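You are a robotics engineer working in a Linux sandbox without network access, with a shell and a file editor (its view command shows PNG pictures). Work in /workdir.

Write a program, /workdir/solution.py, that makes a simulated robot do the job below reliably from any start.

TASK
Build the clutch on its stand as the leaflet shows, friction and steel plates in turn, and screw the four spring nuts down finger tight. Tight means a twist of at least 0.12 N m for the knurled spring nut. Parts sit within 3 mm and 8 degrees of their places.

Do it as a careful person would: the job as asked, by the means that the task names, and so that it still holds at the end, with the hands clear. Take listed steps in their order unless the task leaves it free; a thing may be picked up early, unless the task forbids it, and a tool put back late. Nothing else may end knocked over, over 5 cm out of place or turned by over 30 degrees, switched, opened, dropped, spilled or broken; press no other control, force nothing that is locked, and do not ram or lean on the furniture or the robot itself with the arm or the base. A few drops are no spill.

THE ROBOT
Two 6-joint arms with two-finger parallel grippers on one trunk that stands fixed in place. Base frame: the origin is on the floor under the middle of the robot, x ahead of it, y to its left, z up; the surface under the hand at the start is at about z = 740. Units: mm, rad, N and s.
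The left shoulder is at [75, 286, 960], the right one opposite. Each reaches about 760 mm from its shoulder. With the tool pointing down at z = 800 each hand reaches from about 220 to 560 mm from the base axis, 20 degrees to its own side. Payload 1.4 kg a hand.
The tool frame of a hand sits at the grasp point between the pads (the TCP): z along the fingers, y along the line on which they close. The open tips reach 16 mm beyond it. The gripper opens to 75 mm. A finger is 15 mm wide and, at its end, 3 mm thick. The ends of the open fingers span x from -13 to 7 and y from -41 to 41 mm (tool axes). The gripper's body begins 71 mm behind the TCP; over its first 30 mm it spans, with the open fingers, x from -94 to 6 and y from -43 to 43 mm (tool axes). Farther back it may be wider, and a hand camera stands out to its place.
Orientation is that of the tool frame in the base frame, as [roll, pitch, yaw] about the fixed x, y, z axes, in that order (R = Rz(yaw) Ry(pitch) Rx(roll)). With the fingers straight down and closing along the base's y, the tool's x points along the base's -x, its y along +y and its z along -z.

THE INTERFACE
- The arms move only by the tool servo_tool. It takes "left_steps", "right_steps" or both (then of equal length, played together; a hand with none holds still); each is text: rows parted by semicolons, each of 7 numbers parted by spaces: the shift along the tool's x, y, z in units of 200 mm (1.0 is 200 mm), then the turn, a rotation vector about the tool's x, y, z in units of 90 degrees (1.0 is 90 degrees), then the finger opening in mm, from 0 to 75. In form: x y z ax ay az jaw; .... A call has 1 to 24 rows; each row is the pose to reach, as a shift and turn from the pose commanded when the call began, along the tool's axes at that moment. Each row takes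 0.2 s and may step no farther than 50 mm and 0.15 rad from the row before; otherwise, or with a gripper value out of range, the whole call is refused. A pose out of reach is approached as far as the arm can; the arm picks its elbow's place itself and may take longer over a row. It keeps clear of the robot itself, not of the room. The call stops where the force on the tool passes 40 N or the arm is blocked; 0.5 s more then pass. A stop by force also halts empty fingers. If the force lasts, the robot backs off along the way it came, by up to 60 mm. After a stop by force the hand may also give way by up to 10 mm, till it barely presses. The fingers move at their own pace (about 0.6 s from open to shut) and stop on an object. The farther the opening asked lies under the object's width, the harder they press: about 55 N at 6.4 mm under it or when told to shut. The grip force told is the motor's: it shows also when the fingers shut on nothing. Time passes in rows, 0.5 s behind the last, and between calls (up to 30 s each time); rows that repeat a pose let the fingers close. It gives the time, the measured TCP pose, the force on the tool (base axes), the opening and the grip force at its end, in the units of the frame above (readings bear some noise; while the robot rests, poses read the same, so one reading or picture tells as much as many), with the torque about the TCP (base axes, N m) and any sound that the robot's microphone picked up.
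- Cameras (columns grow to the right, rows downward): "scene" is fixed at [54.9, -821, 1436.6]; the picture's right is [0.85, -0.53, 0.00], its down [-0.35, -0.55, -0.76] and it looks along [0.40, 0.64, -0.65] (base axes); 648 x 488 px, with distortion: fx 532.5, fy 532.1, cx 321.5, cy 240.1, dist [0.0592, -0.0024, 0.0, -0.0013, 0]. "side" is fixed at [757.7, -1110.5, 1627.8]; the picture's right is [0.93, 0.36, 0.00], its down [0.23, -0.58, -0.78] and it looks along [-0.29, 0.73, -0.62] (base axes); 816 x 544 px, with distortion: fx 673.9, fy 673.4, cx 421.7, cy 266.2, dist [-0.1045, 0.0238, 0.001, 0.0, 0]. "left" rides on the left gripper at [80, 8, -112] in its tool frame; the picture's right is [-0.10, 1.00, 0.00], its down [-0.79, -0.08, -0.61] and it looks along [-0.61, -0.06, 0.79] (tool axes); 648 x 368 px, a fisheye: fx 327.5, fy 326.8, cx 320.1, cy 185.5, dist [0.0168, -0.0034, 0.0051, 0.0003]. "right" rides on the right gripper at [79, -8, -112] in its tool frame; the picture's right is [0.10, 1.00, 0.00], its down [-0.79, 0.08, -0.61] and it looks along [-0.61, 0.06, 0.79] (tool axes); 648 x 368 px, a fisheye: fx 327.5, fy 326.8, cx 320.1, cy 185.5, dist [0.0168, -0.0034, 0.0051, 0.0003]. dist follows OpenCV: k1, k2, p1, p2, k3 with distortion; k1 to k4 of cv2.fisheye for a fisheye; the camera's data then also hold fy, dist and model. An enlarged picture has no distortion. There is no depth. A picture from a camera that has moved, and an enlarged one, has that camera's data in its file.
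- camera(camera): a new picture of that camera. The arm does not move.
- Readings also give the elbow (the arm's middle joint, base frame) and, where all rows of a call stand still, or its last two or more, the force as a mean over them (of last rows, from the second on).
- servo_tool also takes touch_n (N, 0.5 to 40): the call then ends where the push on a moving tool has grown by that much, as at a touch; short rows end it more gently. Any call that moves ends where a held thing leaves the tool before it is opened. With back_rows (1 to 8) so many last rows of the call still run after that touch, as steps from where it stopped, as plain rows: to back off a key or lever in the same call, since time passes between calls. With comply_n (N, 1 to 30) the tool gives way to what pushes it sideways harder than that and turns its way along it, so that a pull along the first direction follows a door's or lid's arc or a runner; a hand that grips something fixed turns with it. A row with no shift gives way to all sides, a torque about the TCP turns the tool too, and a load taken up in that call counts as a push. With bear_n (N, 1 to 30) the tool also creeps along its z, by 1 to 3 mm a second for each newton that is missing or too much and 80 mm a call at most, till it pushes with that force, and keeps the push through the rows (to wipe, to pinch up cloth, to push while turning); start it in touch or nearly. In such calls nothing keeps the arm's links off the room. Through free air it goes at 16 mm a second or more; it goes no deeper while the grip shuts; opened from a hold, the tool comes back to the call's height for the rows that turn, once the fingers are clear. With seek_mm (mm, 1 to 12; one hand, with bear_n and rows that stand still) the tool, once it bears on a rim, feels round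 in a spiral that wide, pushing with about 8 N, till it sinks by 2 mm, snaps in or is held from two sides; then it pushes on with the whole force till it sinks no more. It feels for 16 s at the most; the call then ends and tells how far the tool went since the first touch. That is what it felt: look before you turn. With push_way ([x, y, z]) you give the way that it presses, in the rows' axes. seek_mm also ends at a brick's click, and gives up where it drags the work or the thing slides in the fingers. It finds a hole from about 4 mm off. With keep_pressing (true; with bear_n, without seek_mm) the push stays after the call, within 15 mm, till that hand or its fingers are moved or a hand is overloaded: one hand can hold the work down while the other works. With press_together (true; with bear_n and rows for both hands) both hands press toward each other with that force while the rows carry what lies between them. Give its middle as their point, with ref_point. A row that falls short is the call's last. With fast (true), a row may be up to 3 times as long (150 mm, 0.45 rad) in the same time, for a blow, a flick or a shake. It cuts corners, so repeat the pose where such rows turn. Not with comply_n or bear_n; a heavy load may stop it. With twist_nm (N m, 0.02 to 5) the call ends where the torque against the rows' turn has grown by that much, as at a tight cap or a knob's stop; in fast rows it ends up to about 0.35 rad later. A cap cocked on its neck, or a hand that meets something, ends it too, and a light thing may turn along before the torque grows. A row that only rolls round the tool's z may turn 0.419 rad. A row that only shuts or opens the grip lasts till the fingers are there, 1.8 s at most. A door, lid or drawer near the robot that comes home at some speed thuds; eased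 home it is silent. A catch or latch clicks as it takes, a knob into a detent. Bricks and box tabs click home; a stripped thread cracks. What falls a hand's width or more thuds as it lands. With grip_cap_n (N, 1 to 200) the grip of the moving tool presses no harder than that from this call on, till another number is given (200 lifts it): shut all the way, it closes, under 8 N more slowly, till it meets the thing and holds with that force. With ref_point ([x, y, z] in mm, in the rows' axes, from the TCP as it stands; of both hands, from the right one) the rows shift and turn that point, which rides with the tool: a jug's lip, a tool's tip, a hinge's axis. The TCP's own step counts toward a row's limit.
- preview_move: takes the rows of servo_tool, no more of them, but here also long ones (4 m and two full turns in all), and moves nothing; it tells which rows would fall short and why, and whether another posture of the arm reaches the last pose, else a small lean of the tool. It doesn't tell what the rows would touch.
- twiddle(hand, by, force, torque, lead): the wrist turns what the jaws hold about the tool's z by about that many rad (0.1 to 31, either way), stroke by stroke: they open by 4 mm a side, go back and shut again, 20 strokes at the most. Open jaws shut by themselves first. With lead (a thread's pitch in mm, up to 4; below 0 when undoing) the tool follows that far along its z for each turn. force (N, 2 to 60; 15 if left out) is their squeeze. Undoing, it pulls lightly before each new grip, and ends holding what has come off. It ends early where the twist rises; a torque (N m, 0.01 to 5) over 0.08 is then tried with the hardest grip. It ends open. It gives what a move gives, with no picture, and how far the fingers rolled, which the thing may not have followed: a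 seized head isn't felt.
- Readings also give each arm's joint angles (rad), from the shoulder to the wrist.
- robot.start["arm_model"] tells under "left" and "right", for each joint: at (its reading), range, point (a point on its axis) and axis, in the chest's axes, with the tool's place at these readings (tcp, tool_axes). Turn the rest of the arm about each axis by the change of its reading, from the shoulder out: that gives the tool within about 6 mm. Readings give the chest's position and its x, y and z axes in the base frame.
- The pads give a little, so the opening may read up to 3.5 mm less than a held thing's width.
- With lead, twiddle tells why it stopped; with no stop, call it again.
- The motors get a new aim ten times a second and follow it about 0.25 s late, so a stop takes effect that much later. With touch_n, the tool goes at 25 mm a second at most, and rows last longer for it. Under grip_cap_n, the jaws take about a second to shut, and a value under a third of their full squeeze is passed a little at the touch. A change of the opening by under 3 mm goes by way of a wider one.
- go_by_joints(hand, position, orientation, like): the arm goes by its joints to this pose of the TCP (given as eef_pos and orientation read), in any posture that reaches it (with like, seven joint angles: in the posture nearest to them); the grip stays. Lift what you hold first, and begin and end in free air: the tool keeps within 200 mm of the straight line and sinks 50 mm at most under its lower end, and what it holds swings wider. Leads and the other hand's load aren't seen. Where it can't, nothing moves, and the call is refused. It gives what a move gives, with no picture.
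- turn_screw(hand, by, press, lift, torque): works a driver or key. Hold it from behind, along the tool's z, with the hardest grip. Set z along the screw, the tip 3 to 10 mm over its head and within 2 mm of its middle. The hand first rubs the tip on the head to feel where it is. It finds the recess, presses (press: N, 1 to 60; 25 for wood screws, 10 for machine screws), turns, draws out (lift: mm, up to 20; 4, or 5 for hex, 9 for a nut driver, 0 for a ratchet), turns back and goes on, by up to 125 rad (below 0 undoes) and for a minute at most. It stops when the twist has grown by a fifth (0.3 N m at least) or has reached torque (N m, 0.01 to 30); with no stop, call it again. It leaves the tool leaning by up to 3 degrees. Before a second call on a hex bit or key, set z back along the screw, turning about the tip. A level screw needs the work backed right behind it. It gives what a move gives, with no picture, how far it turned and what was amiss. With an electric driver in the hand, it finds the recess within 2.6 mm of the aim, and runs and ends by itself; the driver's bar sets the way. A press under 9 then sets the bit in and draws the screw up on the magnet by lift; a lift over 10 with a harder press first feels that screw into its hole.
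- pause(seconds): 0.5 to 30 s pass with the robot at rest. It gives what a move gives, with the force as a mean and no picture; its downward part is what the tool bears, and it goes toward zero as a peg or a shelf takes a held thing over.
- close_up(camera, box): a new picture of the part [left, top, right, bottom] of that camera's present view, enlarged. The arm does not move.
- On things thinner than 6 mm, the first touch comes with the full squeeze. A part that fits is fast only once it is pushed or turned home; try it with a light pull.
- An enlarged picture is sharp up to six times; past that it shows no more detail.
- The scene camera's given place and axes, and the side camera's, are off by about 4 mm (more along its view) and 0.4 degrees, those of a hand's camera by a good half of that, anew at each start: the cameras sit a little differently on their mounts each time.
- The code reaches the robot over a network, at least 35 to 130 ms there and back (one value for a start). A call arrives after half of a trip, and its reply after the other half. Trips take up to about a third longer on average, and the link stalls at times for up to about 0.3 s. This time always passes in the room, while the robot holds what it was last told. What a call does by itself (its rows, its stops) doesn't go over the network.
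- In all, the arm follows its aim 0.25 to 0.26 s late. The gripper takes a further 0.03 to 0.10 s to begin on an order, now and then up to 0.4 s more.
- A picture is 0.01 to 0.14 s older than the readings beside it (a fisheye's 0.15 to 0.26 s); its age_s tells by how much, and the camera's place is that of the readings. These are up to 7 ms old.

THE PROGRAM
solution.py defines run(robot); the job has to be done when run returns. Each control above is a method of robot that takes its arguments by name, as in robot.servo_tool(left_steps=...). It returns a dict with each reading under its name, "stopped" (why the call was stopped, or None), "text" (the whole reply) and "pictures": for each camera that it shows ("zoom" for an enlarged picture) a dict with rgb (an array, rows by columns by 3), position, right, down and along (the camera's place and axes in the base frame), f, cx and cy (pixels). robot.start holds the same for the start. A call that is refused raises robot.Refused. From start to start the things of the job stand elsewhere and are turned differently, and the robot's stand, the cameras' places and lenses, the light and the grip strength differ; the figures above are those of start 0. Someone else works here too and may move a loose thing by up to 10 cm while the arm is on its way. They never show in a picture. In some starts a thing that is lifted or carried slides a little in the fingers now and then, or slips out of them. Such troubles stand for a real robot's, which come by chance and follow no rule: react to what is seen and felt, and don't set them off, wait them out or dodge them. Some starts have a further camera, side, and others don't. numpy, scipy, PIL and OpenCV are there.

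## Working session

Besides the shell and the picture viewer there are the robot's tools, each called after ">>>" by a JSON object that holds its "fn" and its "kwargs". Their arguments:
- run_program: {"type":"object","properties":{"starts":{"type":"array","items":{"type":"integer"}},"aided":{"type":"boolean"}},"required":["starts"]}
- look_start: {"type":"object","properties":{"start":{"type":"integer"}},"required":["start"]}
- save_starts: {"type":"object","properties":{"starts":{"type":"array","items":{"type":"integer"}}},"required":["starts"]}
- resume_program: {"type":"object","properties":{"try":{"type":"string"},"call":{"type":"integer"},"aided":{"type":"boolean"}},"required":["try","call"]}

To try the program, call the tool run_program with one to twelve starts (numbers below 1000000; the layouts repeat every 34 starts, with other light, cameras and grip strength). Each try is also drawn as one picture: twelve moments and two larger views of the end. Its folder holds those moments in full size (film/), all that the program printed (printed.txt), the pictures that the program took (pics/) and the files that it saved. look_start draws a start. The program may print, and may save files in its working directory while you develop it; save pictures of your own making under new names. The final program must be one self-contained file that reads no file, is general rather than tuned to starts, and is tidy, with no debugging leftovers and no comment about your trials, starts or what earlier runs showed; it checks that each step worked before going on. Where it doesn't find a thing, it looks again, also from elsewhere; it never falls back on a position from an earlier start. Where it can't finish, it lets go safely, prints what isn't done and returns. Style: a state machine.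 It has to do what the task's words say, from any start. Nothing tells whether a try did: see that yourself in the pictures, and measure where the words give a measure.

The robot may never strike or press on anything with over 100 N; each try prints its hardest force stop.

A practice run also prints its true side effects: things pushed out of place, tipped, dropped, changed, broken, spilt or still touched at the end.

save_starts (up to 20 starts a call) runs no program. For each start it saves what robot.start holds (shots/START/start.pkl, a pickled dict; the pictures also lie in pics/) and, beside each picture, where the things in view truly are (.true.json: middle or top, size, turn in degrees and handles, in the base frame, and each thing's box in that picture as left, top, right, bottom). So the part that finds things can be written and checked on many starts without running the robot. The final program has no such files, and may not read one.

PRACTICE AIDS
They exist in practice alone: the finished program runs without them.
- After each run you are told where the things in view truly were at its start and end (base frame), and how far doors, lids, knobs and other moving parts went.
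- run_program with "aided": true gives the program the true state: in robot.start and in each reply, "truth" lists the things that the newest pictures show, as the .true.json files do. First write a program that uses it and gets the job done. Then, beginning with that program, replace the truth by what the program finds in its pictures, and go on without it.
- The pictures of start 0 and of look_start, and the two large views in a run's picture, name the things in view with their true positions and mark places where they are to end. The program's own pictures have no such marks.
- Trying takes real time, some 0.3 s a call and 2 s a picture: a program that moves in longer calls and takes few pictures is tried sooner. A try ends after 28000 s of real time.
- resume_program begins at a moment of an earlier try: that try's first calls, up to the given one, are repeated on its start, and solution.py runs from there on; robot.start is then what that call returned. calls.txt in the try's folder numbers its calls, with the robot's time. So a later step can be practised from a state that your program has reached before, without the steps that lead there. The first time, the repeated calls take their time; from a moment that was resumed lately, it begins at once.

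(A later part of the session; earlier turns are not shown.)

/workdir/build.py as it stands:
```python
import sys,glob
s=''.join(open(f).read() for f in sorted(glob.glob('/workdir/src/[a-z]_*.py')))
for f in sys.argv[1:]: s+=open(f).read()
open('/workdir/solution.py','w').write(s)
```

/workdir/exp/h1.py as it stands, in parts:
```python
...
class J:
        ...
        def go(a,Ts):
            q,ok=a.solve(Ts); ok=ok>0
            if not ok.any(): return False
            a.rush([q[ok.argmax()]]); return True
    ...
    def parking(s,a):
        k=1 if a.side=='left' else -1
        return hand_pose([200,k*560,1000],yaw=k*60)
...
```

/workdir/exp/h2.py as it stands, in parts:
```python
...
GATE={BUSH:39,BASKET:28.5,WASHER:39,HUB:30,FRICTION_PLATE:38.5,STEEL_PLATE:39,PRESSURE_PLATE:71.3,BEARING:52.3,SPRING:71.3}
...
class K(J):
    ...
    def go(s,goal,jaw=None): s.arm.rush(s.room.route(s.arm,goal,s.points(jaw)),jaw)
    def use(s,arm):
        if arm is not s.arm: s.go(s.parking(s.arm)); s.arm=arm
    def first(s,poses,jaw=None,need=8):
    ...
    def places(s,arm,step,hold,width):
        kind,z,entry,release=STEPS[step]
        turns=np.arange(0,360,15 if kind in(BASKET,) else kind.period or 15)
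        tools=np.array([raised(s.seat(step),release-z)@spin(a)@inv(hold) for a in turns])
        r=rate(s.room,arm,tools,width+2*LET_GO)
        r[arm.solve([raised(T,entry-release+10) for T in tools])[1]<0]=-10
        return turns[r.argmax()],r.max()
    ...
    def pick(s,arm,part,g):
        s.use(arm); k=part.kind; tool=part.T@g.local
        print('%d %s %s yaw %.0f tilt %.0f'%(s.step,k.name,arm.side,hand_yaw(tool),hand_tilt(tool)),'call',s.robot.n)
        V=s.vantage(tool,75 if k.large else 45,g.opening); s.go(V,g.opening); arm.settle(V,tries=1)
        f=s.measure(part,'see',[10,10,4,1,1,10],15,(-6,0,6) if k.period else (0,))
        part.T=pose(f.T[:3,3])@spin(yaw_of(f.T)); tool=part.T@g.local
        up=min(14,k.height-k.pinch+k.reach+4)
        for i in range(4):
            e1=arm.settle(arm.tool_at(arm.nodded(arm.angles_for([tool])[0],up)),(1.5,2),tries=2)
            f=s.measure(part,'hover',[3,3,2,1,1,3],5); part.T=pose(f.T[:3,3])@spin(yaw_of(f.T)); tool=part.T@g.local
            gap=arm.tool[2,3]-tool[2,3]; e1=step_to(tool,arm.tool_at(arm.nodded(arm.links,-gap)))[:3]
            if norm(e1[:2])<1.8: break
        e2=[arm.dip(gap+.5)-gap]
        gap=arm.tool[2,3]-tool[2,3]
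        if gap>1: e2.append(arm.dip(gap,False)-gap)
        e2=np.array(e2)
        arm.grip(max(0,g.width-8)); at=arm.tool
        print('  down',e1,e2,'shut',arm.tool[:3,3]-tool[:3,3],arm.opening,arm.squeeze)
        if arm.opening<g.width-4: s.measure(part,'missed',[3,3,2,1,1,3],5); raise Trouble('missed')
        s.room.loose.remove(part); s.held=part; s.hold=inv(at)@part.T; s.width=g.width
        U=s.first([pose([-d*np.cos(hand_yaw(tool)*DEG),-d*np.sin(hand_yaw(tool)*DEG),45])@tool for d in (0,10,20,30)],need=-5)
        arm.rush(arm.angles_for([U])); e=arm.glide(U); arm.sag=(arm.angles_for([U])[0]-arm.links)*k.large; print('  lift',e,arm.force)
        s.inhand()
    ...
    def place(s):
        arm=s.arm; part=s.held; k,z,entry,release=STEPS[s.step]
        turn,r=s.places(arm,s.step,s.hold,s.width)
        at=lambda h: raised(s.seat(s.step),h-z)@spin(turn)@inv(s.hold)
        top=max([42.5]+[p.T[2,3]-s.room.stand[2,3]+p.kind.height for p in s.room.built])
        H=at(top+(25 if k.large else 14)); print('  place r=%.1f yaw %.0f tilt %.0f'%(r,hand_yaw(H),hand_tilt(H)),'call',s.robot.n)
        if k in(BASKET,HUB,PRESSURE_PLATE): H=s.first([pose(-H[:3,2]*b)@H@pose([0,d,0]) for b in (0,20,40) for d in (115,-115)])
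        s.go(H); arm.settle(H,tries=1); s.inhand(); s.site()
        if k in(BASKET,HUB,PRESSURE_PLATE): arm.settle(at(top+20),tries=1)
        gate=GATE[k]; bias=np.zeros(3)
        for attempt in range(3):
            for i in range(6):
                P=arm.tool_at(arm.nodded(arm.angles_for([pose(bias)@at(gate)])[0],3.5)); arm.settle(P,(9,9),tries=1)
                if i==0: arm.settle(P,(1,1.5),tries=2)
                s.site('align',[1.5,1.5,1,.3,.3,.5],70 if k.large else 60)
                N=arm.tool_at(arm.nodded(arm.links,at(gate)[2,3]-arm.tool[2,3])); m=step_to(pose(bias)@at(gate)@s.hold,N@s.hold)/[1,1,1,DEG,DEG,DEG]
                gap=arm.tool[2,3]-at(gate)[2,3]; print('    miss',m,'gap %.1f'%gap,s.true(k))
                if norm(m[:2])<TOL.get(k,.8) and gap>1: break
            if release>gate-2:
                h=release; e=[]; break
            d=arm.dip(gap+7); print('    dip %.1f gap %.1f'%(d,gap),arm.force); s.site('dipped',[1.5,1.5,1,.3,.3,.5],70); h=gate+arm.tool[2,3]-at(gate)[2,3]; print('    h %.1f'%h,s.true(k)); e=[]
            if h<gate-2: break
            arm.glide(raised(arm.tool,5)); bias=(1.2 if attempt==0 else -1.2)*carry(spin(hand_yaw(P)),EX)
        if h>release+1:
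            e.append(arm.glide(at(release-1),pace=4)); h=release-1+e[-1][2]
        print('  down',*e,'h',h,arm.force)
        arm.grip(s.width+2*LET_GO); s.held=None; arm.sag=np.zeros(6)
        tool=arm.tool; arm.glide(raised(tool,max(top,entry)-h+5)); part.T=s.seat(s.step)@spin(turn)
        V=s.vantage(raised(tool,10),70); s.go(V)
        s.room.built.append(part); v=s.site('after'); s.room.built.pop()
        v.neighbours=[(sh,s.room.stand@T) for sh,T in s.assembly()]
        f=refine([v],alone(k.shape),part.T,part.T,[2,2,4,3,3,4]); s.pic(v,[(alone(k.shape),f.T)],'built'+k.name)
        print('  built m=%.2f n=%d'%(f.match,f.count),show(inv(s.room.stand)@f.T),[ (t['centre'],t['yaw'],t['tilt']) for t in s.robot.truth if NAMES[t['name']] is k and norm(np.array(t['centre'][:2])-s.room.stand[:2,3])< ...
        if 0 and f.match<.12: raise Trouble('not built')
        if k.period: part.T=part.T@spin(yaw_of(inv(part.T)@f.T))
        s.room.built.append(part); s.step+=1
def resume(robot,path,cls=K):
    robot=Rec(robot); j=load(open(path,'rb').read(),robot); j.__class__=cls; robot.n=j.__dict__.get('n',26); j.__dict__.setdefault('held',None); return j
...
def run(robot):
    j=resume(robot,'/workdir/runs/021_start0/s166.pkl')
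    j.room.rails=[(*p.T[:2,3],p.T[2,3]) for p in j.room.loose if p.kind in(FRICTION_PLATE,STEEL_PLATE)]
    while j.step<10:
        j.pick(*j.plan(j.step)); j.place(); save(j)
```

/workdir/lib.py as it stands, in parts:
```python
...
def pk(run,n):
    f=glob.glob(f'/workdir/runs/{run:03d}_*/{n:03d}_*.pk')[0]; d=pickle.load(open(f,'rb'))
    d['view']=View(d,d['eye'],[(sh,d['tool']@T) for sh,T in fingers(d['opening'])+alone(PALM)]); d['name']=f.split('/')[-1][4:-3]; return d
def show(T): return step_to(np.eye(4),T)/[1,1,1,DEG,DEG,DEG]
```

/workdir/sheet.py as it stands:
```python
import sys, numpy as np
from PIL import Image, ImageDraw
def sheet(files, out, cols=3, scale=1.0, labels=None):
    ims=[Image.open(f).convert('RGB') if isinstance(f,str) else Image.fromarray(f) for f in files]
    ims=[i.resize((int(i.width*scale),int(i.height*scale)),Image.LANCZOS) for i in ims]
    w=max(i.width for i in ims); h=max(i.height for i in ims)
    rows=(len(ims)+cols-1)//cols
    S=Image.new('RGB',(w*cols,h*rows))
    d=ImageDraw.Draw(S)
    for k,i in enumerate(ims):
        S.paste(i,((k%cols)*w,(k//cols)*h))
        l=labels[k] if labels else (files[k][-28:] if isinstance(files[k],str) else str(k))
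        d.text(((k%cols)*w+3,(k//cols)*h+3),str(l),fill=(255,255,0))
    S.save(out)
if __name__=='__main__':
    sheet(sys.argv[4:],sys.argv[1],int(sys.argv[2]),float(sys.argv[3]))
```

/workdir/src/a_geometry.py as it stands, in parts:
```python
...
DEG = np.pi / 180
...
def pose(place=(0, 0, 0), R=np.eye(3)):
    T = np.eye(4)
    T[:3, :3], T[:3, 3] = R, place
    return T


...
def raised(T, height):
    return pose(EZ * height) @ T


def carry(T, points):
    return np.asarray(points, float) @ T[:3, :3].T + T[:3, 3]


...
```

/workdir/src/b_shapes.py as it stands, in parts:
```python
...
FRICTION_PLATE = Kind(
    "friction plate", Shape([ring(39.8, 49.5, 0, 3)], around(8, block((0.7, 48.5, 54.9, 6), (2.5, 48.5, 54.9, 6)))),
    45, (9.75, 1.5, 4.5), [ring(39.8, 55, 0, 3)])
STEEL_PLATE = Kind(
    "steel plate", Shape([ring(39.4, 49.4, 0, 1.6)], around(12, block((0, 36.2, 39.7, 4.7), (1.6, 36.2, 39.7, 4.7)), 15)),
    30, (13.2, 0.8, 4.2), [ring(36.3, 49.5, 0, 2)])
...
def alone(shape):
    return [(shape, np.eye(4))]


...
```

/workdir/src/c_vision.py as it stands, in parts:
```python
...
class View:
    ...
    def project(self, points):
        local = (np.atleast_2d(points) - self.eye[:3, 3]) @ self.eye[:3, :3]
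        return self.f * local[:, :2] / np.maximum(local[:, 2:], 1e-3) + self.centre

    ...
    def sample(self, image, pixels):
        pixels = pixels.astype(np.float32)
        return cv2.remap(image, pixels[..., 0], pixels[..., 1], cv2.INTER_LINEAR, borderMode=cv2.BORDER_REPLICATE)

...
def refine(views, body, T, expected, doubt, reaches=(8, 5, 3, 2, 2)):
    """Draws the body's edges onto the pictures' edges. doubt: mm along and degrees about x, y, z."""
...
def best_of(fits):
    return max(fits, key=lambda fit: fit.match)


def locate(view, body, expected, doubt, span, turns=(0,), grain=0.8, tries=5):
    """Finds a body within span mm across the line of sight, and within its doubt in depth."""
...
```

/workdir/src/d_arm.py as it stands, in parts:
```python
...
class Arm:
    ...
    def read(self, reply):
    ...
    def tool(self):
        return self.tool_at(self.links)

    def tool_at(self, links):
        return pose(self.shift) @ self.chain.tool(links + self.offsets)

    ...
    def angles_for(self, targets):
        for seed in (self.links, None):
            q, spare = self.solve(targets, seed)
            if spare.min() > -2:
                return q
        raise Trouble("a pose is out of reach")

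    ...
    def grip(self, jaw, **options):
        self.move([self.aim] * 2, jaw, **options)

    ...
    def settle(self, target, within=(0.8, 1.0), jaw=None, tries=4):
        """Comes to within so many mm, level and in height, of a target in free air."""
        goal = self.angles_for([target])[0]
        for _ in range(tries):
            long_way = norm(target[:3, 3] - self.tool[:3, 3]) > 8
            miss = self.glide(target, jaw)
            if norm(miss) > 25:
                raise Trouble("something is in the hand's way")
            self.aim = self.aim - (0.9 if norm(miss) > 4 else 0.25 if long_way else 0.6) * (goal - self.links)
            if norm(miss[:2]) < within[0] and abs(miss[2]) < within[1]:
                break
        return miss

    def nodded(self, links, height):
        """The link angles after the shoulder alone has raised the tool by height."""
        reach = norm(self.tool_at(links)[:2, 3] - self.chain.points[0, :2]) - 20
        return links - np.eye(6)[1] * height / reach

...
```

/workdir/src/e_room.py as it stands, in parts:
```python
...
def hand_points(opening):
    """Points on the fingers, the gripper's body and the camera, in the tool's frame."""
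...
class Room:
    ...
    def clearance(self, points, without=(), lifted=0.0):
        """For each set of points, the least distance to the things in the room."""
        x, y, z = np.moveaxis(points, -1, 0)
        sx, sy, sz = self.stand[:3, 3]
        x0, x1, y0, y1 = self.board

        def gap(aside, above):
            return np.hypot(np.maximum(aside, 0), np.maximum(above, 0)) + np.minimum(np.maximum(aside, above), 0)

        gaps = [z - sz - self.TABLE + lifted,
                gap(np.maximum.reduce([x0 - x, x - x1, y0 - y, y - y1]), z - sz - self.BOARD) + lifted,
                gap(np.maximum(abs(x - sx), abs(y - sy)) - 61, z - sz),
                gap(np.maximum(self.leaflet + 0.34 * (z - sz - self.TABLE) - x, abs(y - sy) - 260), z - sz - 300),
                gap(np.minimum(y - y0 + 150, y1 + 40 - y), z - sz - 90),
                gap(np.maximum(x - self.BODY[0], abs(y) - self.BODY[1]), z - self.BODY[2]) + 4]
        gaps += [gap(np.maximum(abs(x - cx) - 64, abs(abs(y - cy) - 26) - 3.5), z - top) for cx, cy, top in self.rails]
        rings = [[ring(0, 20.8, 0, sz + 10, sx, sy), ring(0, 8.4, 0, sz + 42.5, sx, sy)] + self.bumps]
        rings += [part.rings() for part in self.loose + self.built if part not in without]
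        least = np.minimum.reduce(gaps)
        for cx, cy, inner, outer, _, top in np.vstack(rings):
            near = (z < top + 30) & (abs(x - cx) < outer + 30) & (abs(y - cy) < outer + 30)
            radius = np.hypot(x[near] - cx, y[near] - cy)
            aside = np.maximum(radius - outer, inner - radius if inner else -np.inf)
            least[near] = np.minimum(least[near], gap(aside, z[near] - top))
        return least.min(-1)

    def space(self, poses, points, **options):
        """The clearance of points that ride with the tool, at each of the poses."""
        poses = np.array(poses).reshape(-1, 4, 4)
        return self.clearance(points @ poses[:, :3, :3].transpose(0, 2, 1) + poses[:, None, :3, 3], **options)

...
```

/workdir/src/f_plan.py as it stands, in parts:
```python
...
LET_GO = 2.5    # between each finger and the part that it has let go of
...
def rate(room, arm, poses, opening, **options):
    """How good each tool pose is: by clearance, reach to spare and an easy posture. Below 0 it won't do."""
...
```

View /workdir/v/a.png

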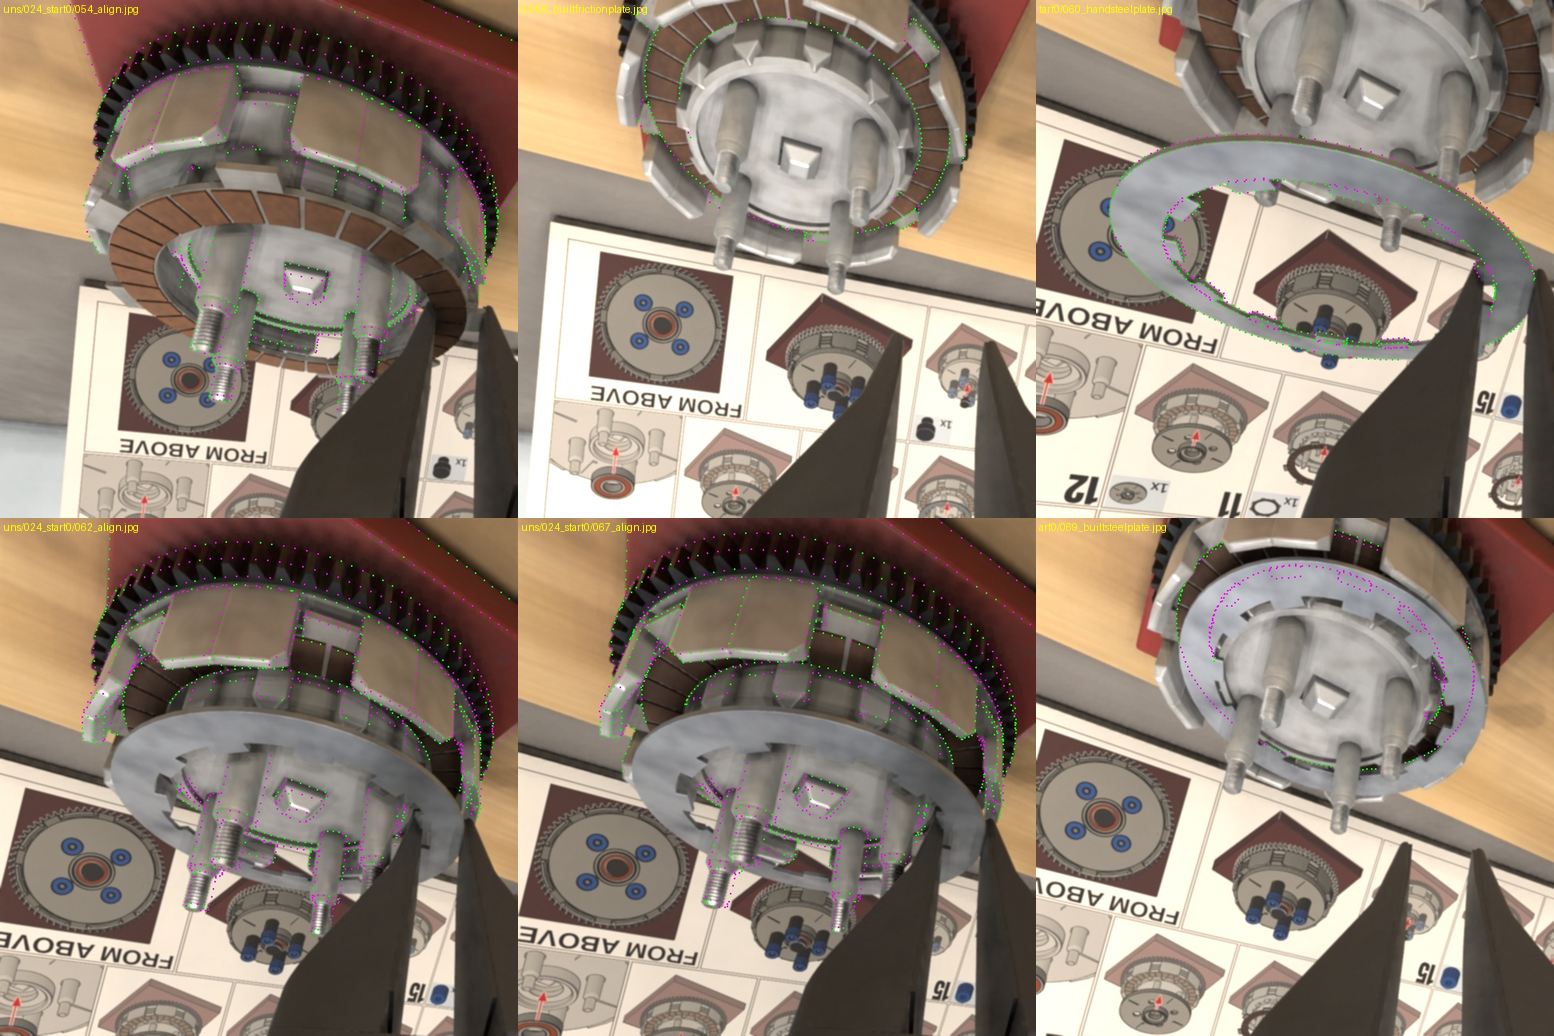

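```bash
cd /workdir; cat > exp/t2.py <<'E'
import sys; sys.path.insert(0,'/workdir')
from lib import *
def top(v,T,z,R=60,k=6):
    g=(np.arange(2*R*k)+.5)/k-R; X,Y=np.meshgrid(g,-g)
    P=carry(T,np.c_[X.ravel(),Y.ravel(),np.full(X.size,z)])
    im=np.clip(v.sample(v.rgb,v.project(P).reshape(*X.shape,2)),0,255).astype(np.uint8)
    for r in (35,37.5,40): 
        for a in np.arange(0,360,2.5): im[int((R-r*np.sin(a*DEG))*k),int((R+r*np.cos(a*DEG))*k)]=(255,255,0)
    return im
d=pk(24,57); e=pk(21,48)
sheet([top(d['view'],d['Ts'][0],1.6),top(e['view'],e['Ts'][0],14.75)],'v/a.png',2,1)
print(show(d['Ts'][0]),[t for t in d['truth'] if 'steel' in t['name']])
E
python3 exp/t2.py
```

```text
[ 515.15 -469.14  758.27   -0.32   -0.73  -88.59] [{'name': 'steel plate', 'centre': [512.0, -471.0, 758.0], 'size': [99.0, 99.0, 2.0], 'yaw': -89.0, 'tilt': 0, 'foot_top_z': [757.0, 759.0]}, {'name': 'steel plate', 'centre': [356.0, -472.0, 758.0], 'size': [99.0, 99.0, 2.0], 'yaw': -89.0, 'tilt': 0, 'foot_top_z': [757.0, 759.0]}]
```

View /workdir/v/a.png

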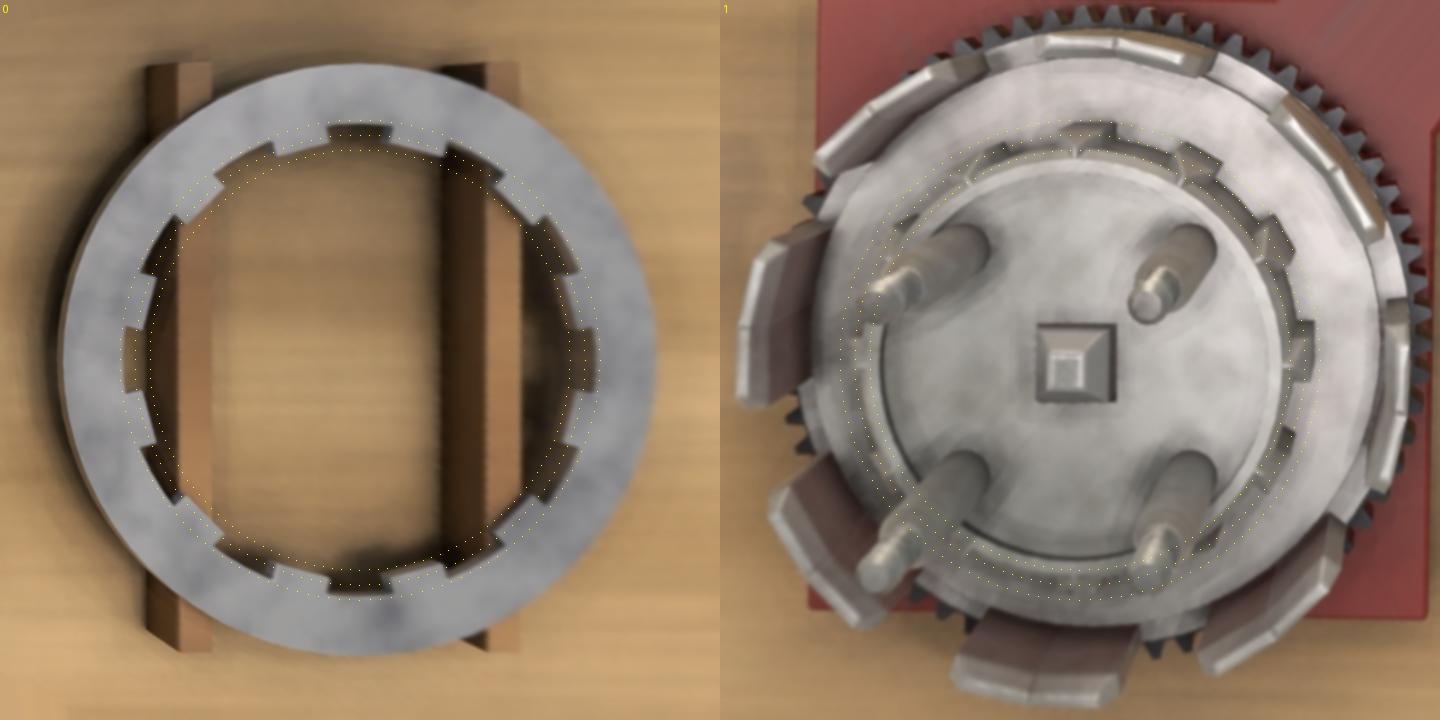

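```bash
cd /workdir; python3 - <<'E'
p='exp/h2.py'; s=open(p).read()
s=s.replace("        gate=GATE[k]; bias=np.zeros(3)\n","""        gate=GATE[k]; bias=np.zeros(3)
        hs=np.arange(release-3*(k in(FRICTION_PLATE,STEEL_PLATE)),release+15,.5); sp=s.room.space([at(h) for h in hs],hand_points(s.width+2*LET_GO))
        release=hs[np.argmax(sp>1.2)] if (sp>1.2).any() else release; print('  release',release,sp.max())
        if k in(FRICTION_PLATE,STEEL_PLATE): gate=release-2.5
""")
s=s.replace("if release>gate-2:","if release>gate+1:")
s=s.replace("        r=rate(s.room,arm,tools,width+2*LET_GO)\n","        r=rate(s.room,arm,[raised(T,4*(kind in(FRICTION_PLATE,STEEL_PLATE))) for T in tools],width+2*LET_GO)\n")
s=s.replace("        f=refine([v],alone(k.shape),part.T,part.T,[2,2,4,3,3,4]);","        f=best_of(locate(v,alone(k.shape),raised(part.T,d),[3,3,3,3,3,4],5,tries=3) for d in np.arange(0,gate-z+6,5));")
s=s.replace("        if 0 and f.match<.12","        if abs((inv(s.room.stand)@f.T)[2,3]-z)>2.5")
s=s.replace("runs/021_start0/s166.pkl","runs/024_start0/s189.pkl").replace("    j.room.rails=[(*p.T[:2,3],p.T[2,3]) for p in j.room.loose if p.kind in(FRICTION_PLATE,STEEL_PLATE)]\n","")
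s=s.replace("while j.step<10","while j.step<15")
s=s.replace("        arm.grip(max(0,g.width-8)); at=arm.tool","        arm.grip(max(0,g.width-10)); at=arm.tool")
s=s.replace("    def use(s,arm):\n        if arm is not s.arm: s.go(s.parking(s.arm)); s.arm=arm","    def use(s,arm):\n        if arm is not s.arm: s.go(s.parking(s.arm)); print('  parked',s.arm.tool[:3,3],arm.tool[:3,3]); s.arm=arm")
open(p,'w').write(s)
p='src/e_room.py'; s=open(p).read()
s=s.replace("abs(x - cx) - 64,","abs(x - cx) - 50,")
open(p,'w').write(s)
E
python3 build.py exp/dev.py exp/h1.py exp/h2.py; sed -n '175,215p;305,320p' runs/024_start0/calls.txt | cut -c1-150; tail -3 runs/024_start0/calls.txt | cut -c1-300
```

```text
175 271.0 s servo_tool
176 273.2 s servo_tool
177 273.3 s close_up
178 276.8 s servo_tool
179 279.0 s servo_tool
180 279.0 s close_up
181 279.2 s close_up
182 282.8 s servo_tool
183 284.9 s servo_tool
184 287.1 s servo_tool
185 287.2 s close_up
186 288.4 s servo_tool
187 291.2 s servo_tool
188 292.4 s servo_tool
189 292.4 s close_up
190 297.5 s servo_tool
191 299.7 s servo_tool
192 299.8 s close_up
193 303.3 s servo_tool
194 305.4 s servo_tool
195 305.5 s close_up
196 307.2 s servo_tool
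197 308.8 s servo_tool
198 309.9 s servo_tool
199 311.1 s servo_tool
200 313.3 s servo_tool
201 313.4 s close_up
202 318.5 s servo_tool
203 320.7 s servo_tool
204 320.8 s close_up
205 320.9 s close_up
206 324.5 s servo_tool
207 326.7 s servo_tool
208 328.9 s servo_tool
209 329.0 s close_up
210 331.4 s servo_tool
211 331.5 s close_up
212 333.9 s servo_tool
213 334.0 s close_up
214 336.4 s servo_tool
215 336.5 s close_up
305 482.4 s servo_tool
306 482.4 s close_up
307 485.0 s servo_tool
308 485.1 s close_up
309 486.6 s servo_tool
310 489.4 s servo_tool
311 490.6 s servo_tool
312 490.6 s close_up
313 497.2 s servo_tool
314 500.4 s servo_tool
315 503.0 s servo_tool
313 497.2 s servo_tool
314 500.4 s servo_tool
315 503.0 s servo_tool
```

```bash
cd /workdir; ls runs/024_start0/film; python3 sheet.py v/a.png 2 0.9 $(ls runs/024_start0/film/* | tail -4)
```

```text
00_254s.png
01_269s.png
02_285s.png
03_321s.png
04_339s.png
05_359s.png
06_378s.png
07_399s.png
08_421s.png
09_470s.png
10_497s.png
11_503s.png
```

View /workdir/v/a.png

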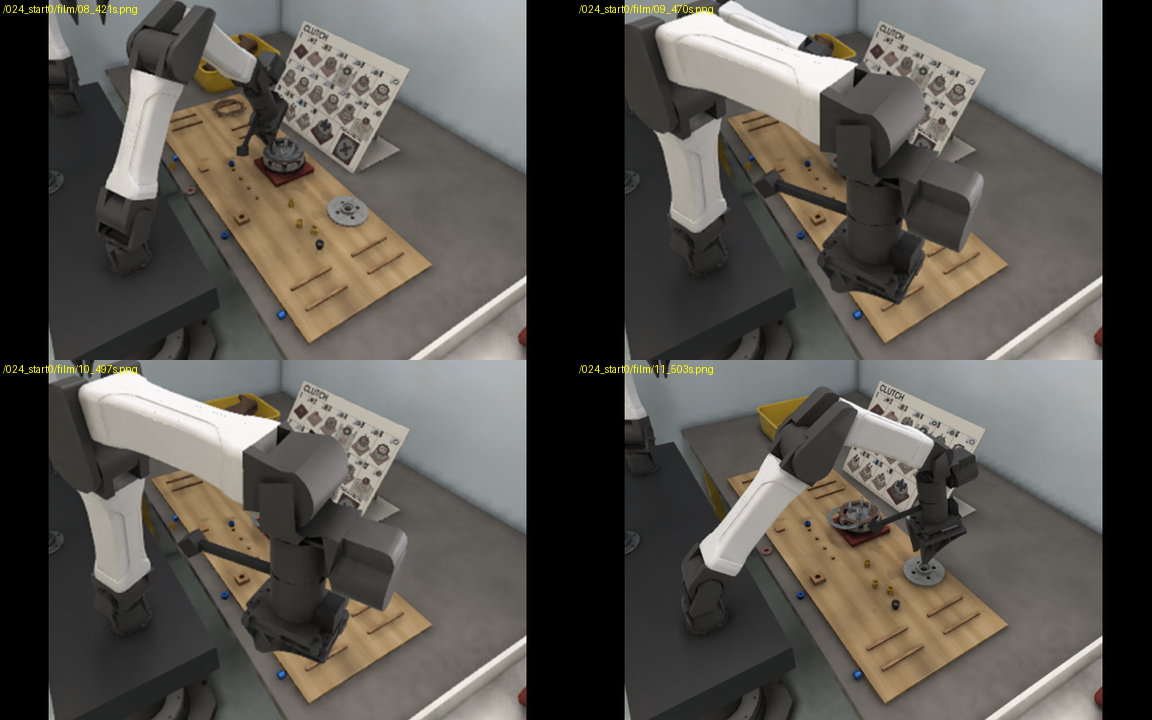

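```bash
cd /workdir; python3 - <<'E'
p='src/d_arm.py'; s=open(p).read()
s=s.replace("if norm(miss) > 25:","if norm(miss) > 50:")
open(p,'w').write(s)
p='exp/h2.py'; s=open(p).read()
s=s.replace("print('  parked',s.arm.tool[:3,3],arm.tool[:3,3]); s.arm=arm","print('  parked',s.arm.tool[:3,3],(s.arm.aim-s.arm.q)/DEG,'next was',arm.tool[:3,3],(arm.aim-arm.q)/DEG); arm.read(s.robot.last); print('   now',arm.tool[:3,3]); s.arm=arm")
s=s.replace("s.go(V,g.opening); arm.settle(V,tries=1)","s.go(V,g.opening); e=arm.tool[:3,3]-V[:3,3]; print('  rush',e,'settle',arm.settle(V,tries=1))")
open(p,'w').write(s)
E
python3 build.py exp/dev.py exp/h1.py exp/h2.py
```

```text
(no output)
```

>>> {"fn": "resume_program", "kwargs": {"try": "024_start0", "call": 189, "aided": true}}

```text
start 0: the program crashed; ended at 565 s after 169 calls; force stops 0; side effects: cl board is still touched; picture: runs/025_start0/film.png
truly, at the start (base frame, mm): bronze bush middle [540.0, -20.0, 759.0], turned -179.0 degrees; clutch basket middle [357.0, 105.0, 764.0], turned -90.0 degrees; thrust washer middle [313.0, 2.0, 758.0], turned -90.0 degrees; clutch hub middle [295.0, -331.0, 776.0], turned 158.0 degrees; friction plate middle [513.0, 105.0, 758.0], turned -90.0 degrees; steel plate middle [513.0, -470.0, 758.0], turned -90.0 degrees; friction plate middle [513.0, 250.0, 758.0], turned -90.0 degrees; steel plate middle [357.0, -470.0, 758.0], turned -90.0 degrees; friction plate middle [357.0, 250.0, 758.0], turned -90.0 degrees; pressure plate middle [542.0, -334.0, 759.0], turned 31.0 degrees; release bearing middle [247.0, -58.0, 744.0], turned 67.0 degrees; clutch spring middle [240.0, 56.0, 750.0], turned -15.0 degrees; clutch spring middle [434.0, -346.0, 760.0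], turned -107.0 degrees; clutch spring middle [416.0, -311.0, 760.0], turned -122.0 degrees; clutch spring middle [437.0, -245.0, 760.0], turned 157.0 degrees; lifter pin middle [418.0, -388.0, 760.0], turned 16.0 degrees
truly, at the end (base frame, mm): clutch basket middle [496.0, -110.0, 790.0], turned -119.0 degrees; clutch hub middle [496.0, -111.0, 812.0], turned 91.0 degrees; friction plate middle [496.0, -110.0, 790.0], turned -164.0 degrees; steel plate middle [496.0, -111.0, 797.0], turned -29.0 degrees; friction plate middle [496.0, -110.0, 799.0], turned -164.0 degrees; steel plate middle [496.0, -111.0, 792.0], turned -31.0 degrees; friction plate middle [496.0, -110.0, 795.0], turned -164.0 degrees; pressure plate middle [497.0, -111.0, 809.0], turned 1.0 degrees; release bearing middle [247.0, -58.0, 744.0], turned 67.0 degrees; clutch spring middle [240.0, 56.0, 750.0], turned -15.0 degrees; clutch spring middle [432.0, -347.0, 760.0], turned -106.0 degrees; clutch spring middle [414.0, -313.0, 760.0], turned -121.0 degrees; clutch spring middle [434.0, -246.0, 760.0], turned 158.0 degrees; lifter pin middle [417.0, -390.0, 760.0], turned 17.0 degrees; knurled spring nut middle [256.0, -242.0, 745.0], turned -11.0 degrees; knurled spring nut middle [381.0, -24.0, 755.0], turned 35.0 degrees
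, 0), ([496.0, -110.0, 799.0], -164.0, 0), ([496.0, -110.0, 795.0], -165.0, 0)]
  parked [ 200.7  557.2 1004. ] [-0.6 -1.1  1.8 -0.7  0.3 -0. ] next was [ 196.5 -559.   999.2] [ 0.5 -0.6  0.2  0.7  0.   0.3]
   now [ 195.9 -557.6  999.1]
9 pressure plate right yaw -13 tilt 15 call 319
  rush [ 2.2 -0.3  0.4] settle [-2.4  1.5 -0.6]
  see m=0.45 [-1.7 -2.6 -2.9 -0.4 -0.2  0. ]
  hover m=0.40 [-0.6 -0.1 -0.4 -0.6 -0.2  0.1]
  down [0.6 0.3 0.1] [-0.5] shut [ 0.2 -0.1  0.5] 34.1 50.9
  lift [-2.8 -0.6 -3.3] [ 0.7  0.1 -1.4]
  hand m=0.35 [-0.4  0.1  0.1 -0.7 -0.1  0. ]
  place r=6.5 yaw -45 tilt 14 call 329
  hand m=0.37 [-0.3  0.1  0.3  0.3  0.1 -0.1]
  site m=0.29 [ 0.3 -2.7 -0.4  0.1  0.   0.5]
  release 62.5 8.42589971761959
  align m=0.27 [ 0.7  2.1 -0.4 -0.1 -0.  -0.2]
    miss [-0.1 -2.4  0.   0.2 -0.1 -0. ] gap 5.2 [([498.0, -112.0, 850.0], 0.0, 1)]
  align m=0.31 [ 0.6 -0.4  0.3  0.  -0.  -0. ]
    miss [ 0.8  1.9  0.   0.  -0.3  0.2] gap 1.3 [([498.0, -108.0, 846.0], 0.0, 0)]
  align m=0.27 [-0.8  0.9 -0.8 -0.2 -0.2  0.1]
    miss [-1.2 -1.5 -0.   0.1  0.4 -0.1] gap 2.8 [([496.0, -111.0, 847.0], 0.0, 0)]
  align m=0.29 [ 0.6 -0.2  0.4  0.   0.1  0.1]
    miss [ 0.1 -0.4  0.  -0.1  0.1 -0. ] gap 4.5 [([498.0, -110.0, 849.0], 0.0, 0)]
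    dip 14.3 gap 4.5 [-3.4 -2.1 -1.2]
  dipped m=0.31 [-1.1 -0.1 -0.3 -0.1 -0.  -0.3]
    h 61.8 [([495.0, -112.0, 835.0], 0.0, 1)]
  down h 61.77838106223112 [-3.4 -2.1 -1.2]
  after m=0.33 [ 2.1  0.5  1.7  0.3 -0.2  0.7]
  built m=0.44 n=542 [ 0.2 -0.1 34.9 -0.1 -0.3  0.7] [([497.0, -111.0, 809.0], 1.0, 0)]
10 release bearing right yaw 83 tilt 15 call 349
  rush [-0.7  0.   0.6] settle [-0.9 -1.3 -0.5]
  see m=0.55 [-3.4  2.8 -2.4  0.5  0.4  0.9]
  hover m=0.55 [-0.3  0.2 -0.2  0.5  0.4 -0. ]
  down [1.4 0.9 0.1] [-7.9 -6.9] shut [11.6  6.1  7. ] 18.1 0.3
  missed m=0.54 [-1.9  0.5 -1.2  0.4  0.7  0. ]
Traceback (most recent call last):
  File "solution.py", line 1108, in run
    j.pick(*j.plan(j.step)); j.place(); save(j)
    ~~~~~~^^^^^^^^^^^^^^^^^
  File "solution.py", line 1049, in pick
    if arm.opening<g.width-4: s.measure(part,'missed',[3,3,2,1,1,3],5); raise Trouble('missed')
                                                                        ^^^^^^^^^^^^^^^^^^^^^^^
<run_path>.Trouble: missed
```

```bash
cd /workdir; grep -v "align m\|hand m\|site m" runs/025_start0/printed.txt | cut -c1-170 | head -120
```

```text
5 steel plate right yaw -74 tilt 30 call 189
  rush [-7.1  0.5 -5.1] settle [-6.   0.7 -5.6]
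  see m=0.48 [-2.  -6.  -1.5 -0.7 -0.   0.6]
  hover m=0.46 [-0.8 -0.7  0.2 -0.8 -0.  -0.2]
  hover m=0.45 [ 0.1  0.3  0.  -0.8  0.1  0. ]
  down [ 0.2 -0.   0.1] [2.2] shut [-0.9  0.4 -2.3] 11.7 50.7
  lift [-1.5  0.9 -1.8] [-0.1  0.3 -1. ]
  place r=11.1 yaw -13 tilt 29 call 203
  release 44.5 3.693029606127248
    miss [-2.1 -1.5  0.1 -0.1  0.3 -0.3] gap 5.9 [([496.0, -111.0, 815.0], -28.0, 1)]
    miss [ 1.4  0.1 -0.2  0.2 -0.2  0.1] gap 3.2 [([498.0, -110.0, 812.0], -28.0, 1)]
    miss [-0.5  1.2 -0.1  0.2  0.   0.7] gap 3.4 [([497.0, -109.0, 812.0], -28.0, 1)]
    miss [ 0.1  1.2  0.  -0.   0.2  0.1] gap 3.6 [([497.0, -109.0, 812.0], -28.0, 1)]
    miss [ 1.3  1.2 -0.3  0.4 -0.3  0.3] gap 3.0 [([498.0, -108.0, 811.0], -28.0, 1)]
    miss [ 0.  -0.9 -0.   0.  -0.1  0.1] gap 1.4 [([497.0, -111.0, 810.0], -29.0, 1)]
  down h 44.5 [-0.9  0.1 -0.4]
  after m=0.26 [-0.4 -0.3  1.2 -0.1  0.5 -1.2]
  built m=0.41 n=235 [  0.5  -0.5  25.   -0.   -0.4 -32.8] [([496.0, -111.0, 793.0], -32.0, 0)]
6 friction plate right yaw 91 tilt 45 call 225
  rush [ 1.3 -3.9 -2.4] settle [ 1.3 -1.4 -1.7]
  see m=0.48 [-10.5   2.    5.    1.1   0.3   0.6]
  hover m=0.47 [ 0.4 -0.3  0.   1.3  0.4 -0.2]
  down [-0.1  0.1  0.1] [-1.4  0.5] shut [-0.5 -0.3 -1. ] 14.5 47.1
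  lift [-0.7 -0.2  0.5] [0.6 0.6 0. ]
  place r=12.9 yaw 16 tilt 44 call 237
  release 42.5 5.106304491151024
    miss [ 0.9 -1.1  0.  -0.1  0.2 -0.7] gap 3.6 [([498.0, -111.0, 811.0], -165.0, 0)]
    miss [ 0.4  1.7  0.1 -0.1  0.1 -0. ] gap 3.8 [([497.0, -108.0, 811.0], -164.0, 0)]
    miss [-1.7 -0.7  0.1 -0.1  0.1  0.3] gap 2.4 [([496.0, -110.0, 810.0], -164.0, 0)]
    miss [ 0.7  1.  -0.1  0.1 -0.   0. ] gap 3.3 [([498.0, -109.0, 811.0], -165.0, 1)]
    miss [-1.1 -1.6  0.1 -0.1  0.1  0.1] gap 2.4 [([496.0, -111.0, 810.0], -164.0, 0)]
    miss [ 0.7 -1.1 -0.1  0.1  0.1 -0.3] gap 4.0 [([498.0, -111.0, 811.0], -165.0, 1)]
  down h 42.5 [ 1.4 -0.3 -0.4]
  after m=0.28 [-1.2 -1.5  0.7 -0.2  0.6  0.2]
  built m=0.39 n=191 [   1.1    0.6   26.5    0.3   -0.1 -165.5] [([496.0, -110.0, 790.0], -164.0, 0), ([496.0, -110.0, 795.0], -165.0, 0)]
7 steel plate right yaw -74 tilt 30 call 258
  rush [-0.2 -0.1  0.9] settle [-0.2  0.8 -2.7]
  see m=0.48 [-1.1 -5.8 -0.4 -0.7 -0.3  0.4]
  hover m=0.46 [-0.3  0.2 -0.3 -0.7 -0.3 -0. ]
  hover m=0.46 [-0.2  0.4  0.1 -0.7 -0.2 -0. ]
  down [ 1.  -1.2  0. ] [-2.5  2.9] shut [-0.6 -0.4 -2.7] 11.8 51.7
  lift [-2.9  0.9 -0.7] [-1.1  0.8 -0.4]
  place r=10.5 yaw -14 tilt 29 call 273
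  release 45.5 3.969114394787127
    miss [ 1.1  1.  -0.   0.  -0.1  0.3] gap 3.9 [([496.0, -111.0, 793.0], -32.0, 0)]
    miss [ 0.2 -1.3 -0.   0.  -0.1  0. ] gap 2.0 [([496.0, -111.0, 793.0], -32.0, 0)]
    miss [-1.  -0.1  0.2 -0.3  0.4  0.1] gap 3.7 [([496.0, -111.0, 793.0], -32.0, 0)]
  down h 45.5 [-1.1 -1.4 -1.3]
  after m=0.24 [-1.4  1.1  2.2 -0.1  0.2  0.2]
  built m=0.41 n=236 [  1.4  -1.5  28.6   0.2  -0.6 -29.8] [([496.0, -112.0, 797.0], -29.0, 0), ([496.0, -111.0, 792.0], -32.0, 0)]
  parked [ 196.5 -559.   999.2] [ 0.5 -0.6  0.2  0.7  0.   0.3] next was [202.6 558.  996.6] [-0.3 -0.7 -1.1  0.6  0.  -0.2]
   now [ 202.   558.5 1002.6]
8 friction plate left yaw 1 tilt 30 call 290
  rush [-0.1 -1.9 -3.9] settle [-0.3 -0.2 -1.3]
  see m=0.43 [-5.8  3.1 -2.9  0.3  0.1  0.5]
  hover m=0.42 [-0.8 -0.8 -0.   0.5  0.2  0. ]
  hover m=0.43 [-0.1 -0.9  0.1  0.5  0.3 -0.1]
  hover m=0.43 [0.2 0.5 0.  0.5 0.3 0.2]
  down [-0.5  0.2  0.1] [-0.3] shut [-0.6  0.2  0.4] 14.2 47.8
  lift [-2.6 -0.8  0.1] [-1.4  0.6 -1. ]
  place r=13.2 yaw -74 tilt 30 call 306
  release 40.5 7.323141328155417
    miss [ 0.9 -0.3  0.1 -0.1 -0.1  0.2] gap 2.8 [([496.0, -110.0, 795.0], -165.0, 0)]
  down h 40.5 [-2.   0.9 -0.9]
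  after m=0.26 [ 0.7  1.8 -0.2  0.1  0.2  0.4]
  built m=0.43 n=393 [  -0.4    0.5   32.4    0.3   -0.6 -164.4] [([496.0, -110.0, 790.0], -164.0, 0), ([496.0, -110.0, 799.0], -164.0, 0), ([496.0, -110.0, 795.0], -165.
  parked [ 200.7  557.2 1004. ] [-0.6 -1.1  1.8 -0.7  0.3 -0. ] next was [ 196.5 -559.   999.2] [ 0.5 -0.6  0.2  0.7  0.   0.3]
   now [ 195.9 -557.6  999.1]
9 pressure plate right yaw -13 tilt 15 call 319
  rush [ 2.2 -0.3  0.4] settle [-2.4  1.5 -0.6]
  see m=0.45 [-1.7 -2.6 -2.9 -0.4 -0.2  0. ]
  hover m=0.40 [-0.6 -0.1 -0.4 -0.6 -0.2  0.1]
  down [0.6 0.3 0.1] [-0.5] shut [ 0.2 -0.1  0.5] 34.1 50.9
  lift [-2.8 -0.6 -3.3] [ 0.7  0.1 -1.4]
  place r=6.5 yaw -45 tilt 14 call 329
  release 62.5 8.42589971761959
    miss [-0.1 -2.4  0.   0.2 -0.1 -0. ] gap 5.2 [([498.0, -112.0, 850.0], 0.0, 1)]
    miss [ 0.8  1.9  0.   0.  -0.3  0.2] gap 1.3 [([498.0, -108.0, 846.0], 0.0, 0)]
    miss [-1.2 -1.5 -0.   0.1  0.4 -0.1] gap 2.8 [([496.0, -111.0, 847.0], 0.0, 0)]
    miss [ 0.1 -0.4  0.  -0.1  0.1 -0. ] gap 4.5 [([498.0, -110.0, 849.0], 0.0, 0)]
    dip 14.3 gap 4.5 [-3.4 -2.1 -1.2]
  dipped m=0.31 [-1.1 -0.1 -0.3 -0.1 -0.  -0.3]
    h 61.8 [([495.0, -112.0, 835.0], 0.0, 1)]
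  down h 61.77838106223112 [-3.4 -2.1 -1.2]
  after m=0.33 [ 2.1  0.5  1.7  0.3 -0.2  0.7]
  built m=0.44 n=542 [ 0.2 -0.1 34.9 -0.1 -0.3  0.7] [([497.0, -111.0, 809.0], 1.0, 0)]
10 release bearing right yaw 83 tilt 15 call 349
  rush [-0.7  0.   0.6] settle [-0.9 -1.3 -0.5]
  see m=0.55 [-3.4  2.8 -2.4  0.5  0.4  0.9]
  hover m=0.55 [-0.3  0.2 -0.2  0.5  0.4 -0. ]
  down [1.4 0.9 0.1] [-7.9 -6.9] shut [11.6  6.1  7. ] 18.1 0.3
  missed m=0.54 [-1.9  0.5 -1.2  0.4  0.7  0. ]
Traceback (most recent call last):
  File "solution.py", line 1108, in run
    j.pick(*j.plan(j.step)); j.place(); save(j)
    ~~~~~~^^^^^^^^^^^^^^^^^
  File "solution.py", line 1049, in pick
    if arm.opening<g.width-4: s.measure(part,'missed',[3,3,2,1,1,3],5); raise Trouble('missed')
                                                                        ^^^^^^^^^^^^^^^^^^^^^^^
<run_path>.Trouble: missed
```

```bash
cd /workdir; python3 - <<'E'
p='exp/h2.py'; s=open(p).read()
s=s.replace("j=resume(robot,'/workdir/runs/024_start0/s189.pkl')","j=resume(robot,'/workdir/runs/025_start0/s349.pkl'); j.room.board=(j.room.board[0]-6,)+j.room.board[1:]")
s=s.replace("P=arm.tool_at(arm.nodded(arm.angles_for([pose(bias)@at(gate)])[0],3.5));","aims.append(at(gate)[:3,3]); P=arm.tool_at(arm.nodded(arm.angles_for([pose(bias+np.mean(aims[-3:] if i else aims[-1:],0)-aims[-1])@at(gate)])[0],3.5));")
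s=s.replace("gate=GATE[k]; bias=np.zeros(3)","gate=GATE[k]; bias=np.zeros(3); aims=[]")
s=s.replace("                if i==0: arm.settle(P,(1,1.5),tries=2)","                if i==0: arm.settle(P,(1,1.5),tries=2); aims=[]")
open(p,'w').write(s)
E
python3 build.py exp/dev.py exp/h1.py exp/h2.py
```

```text
(no output)
```

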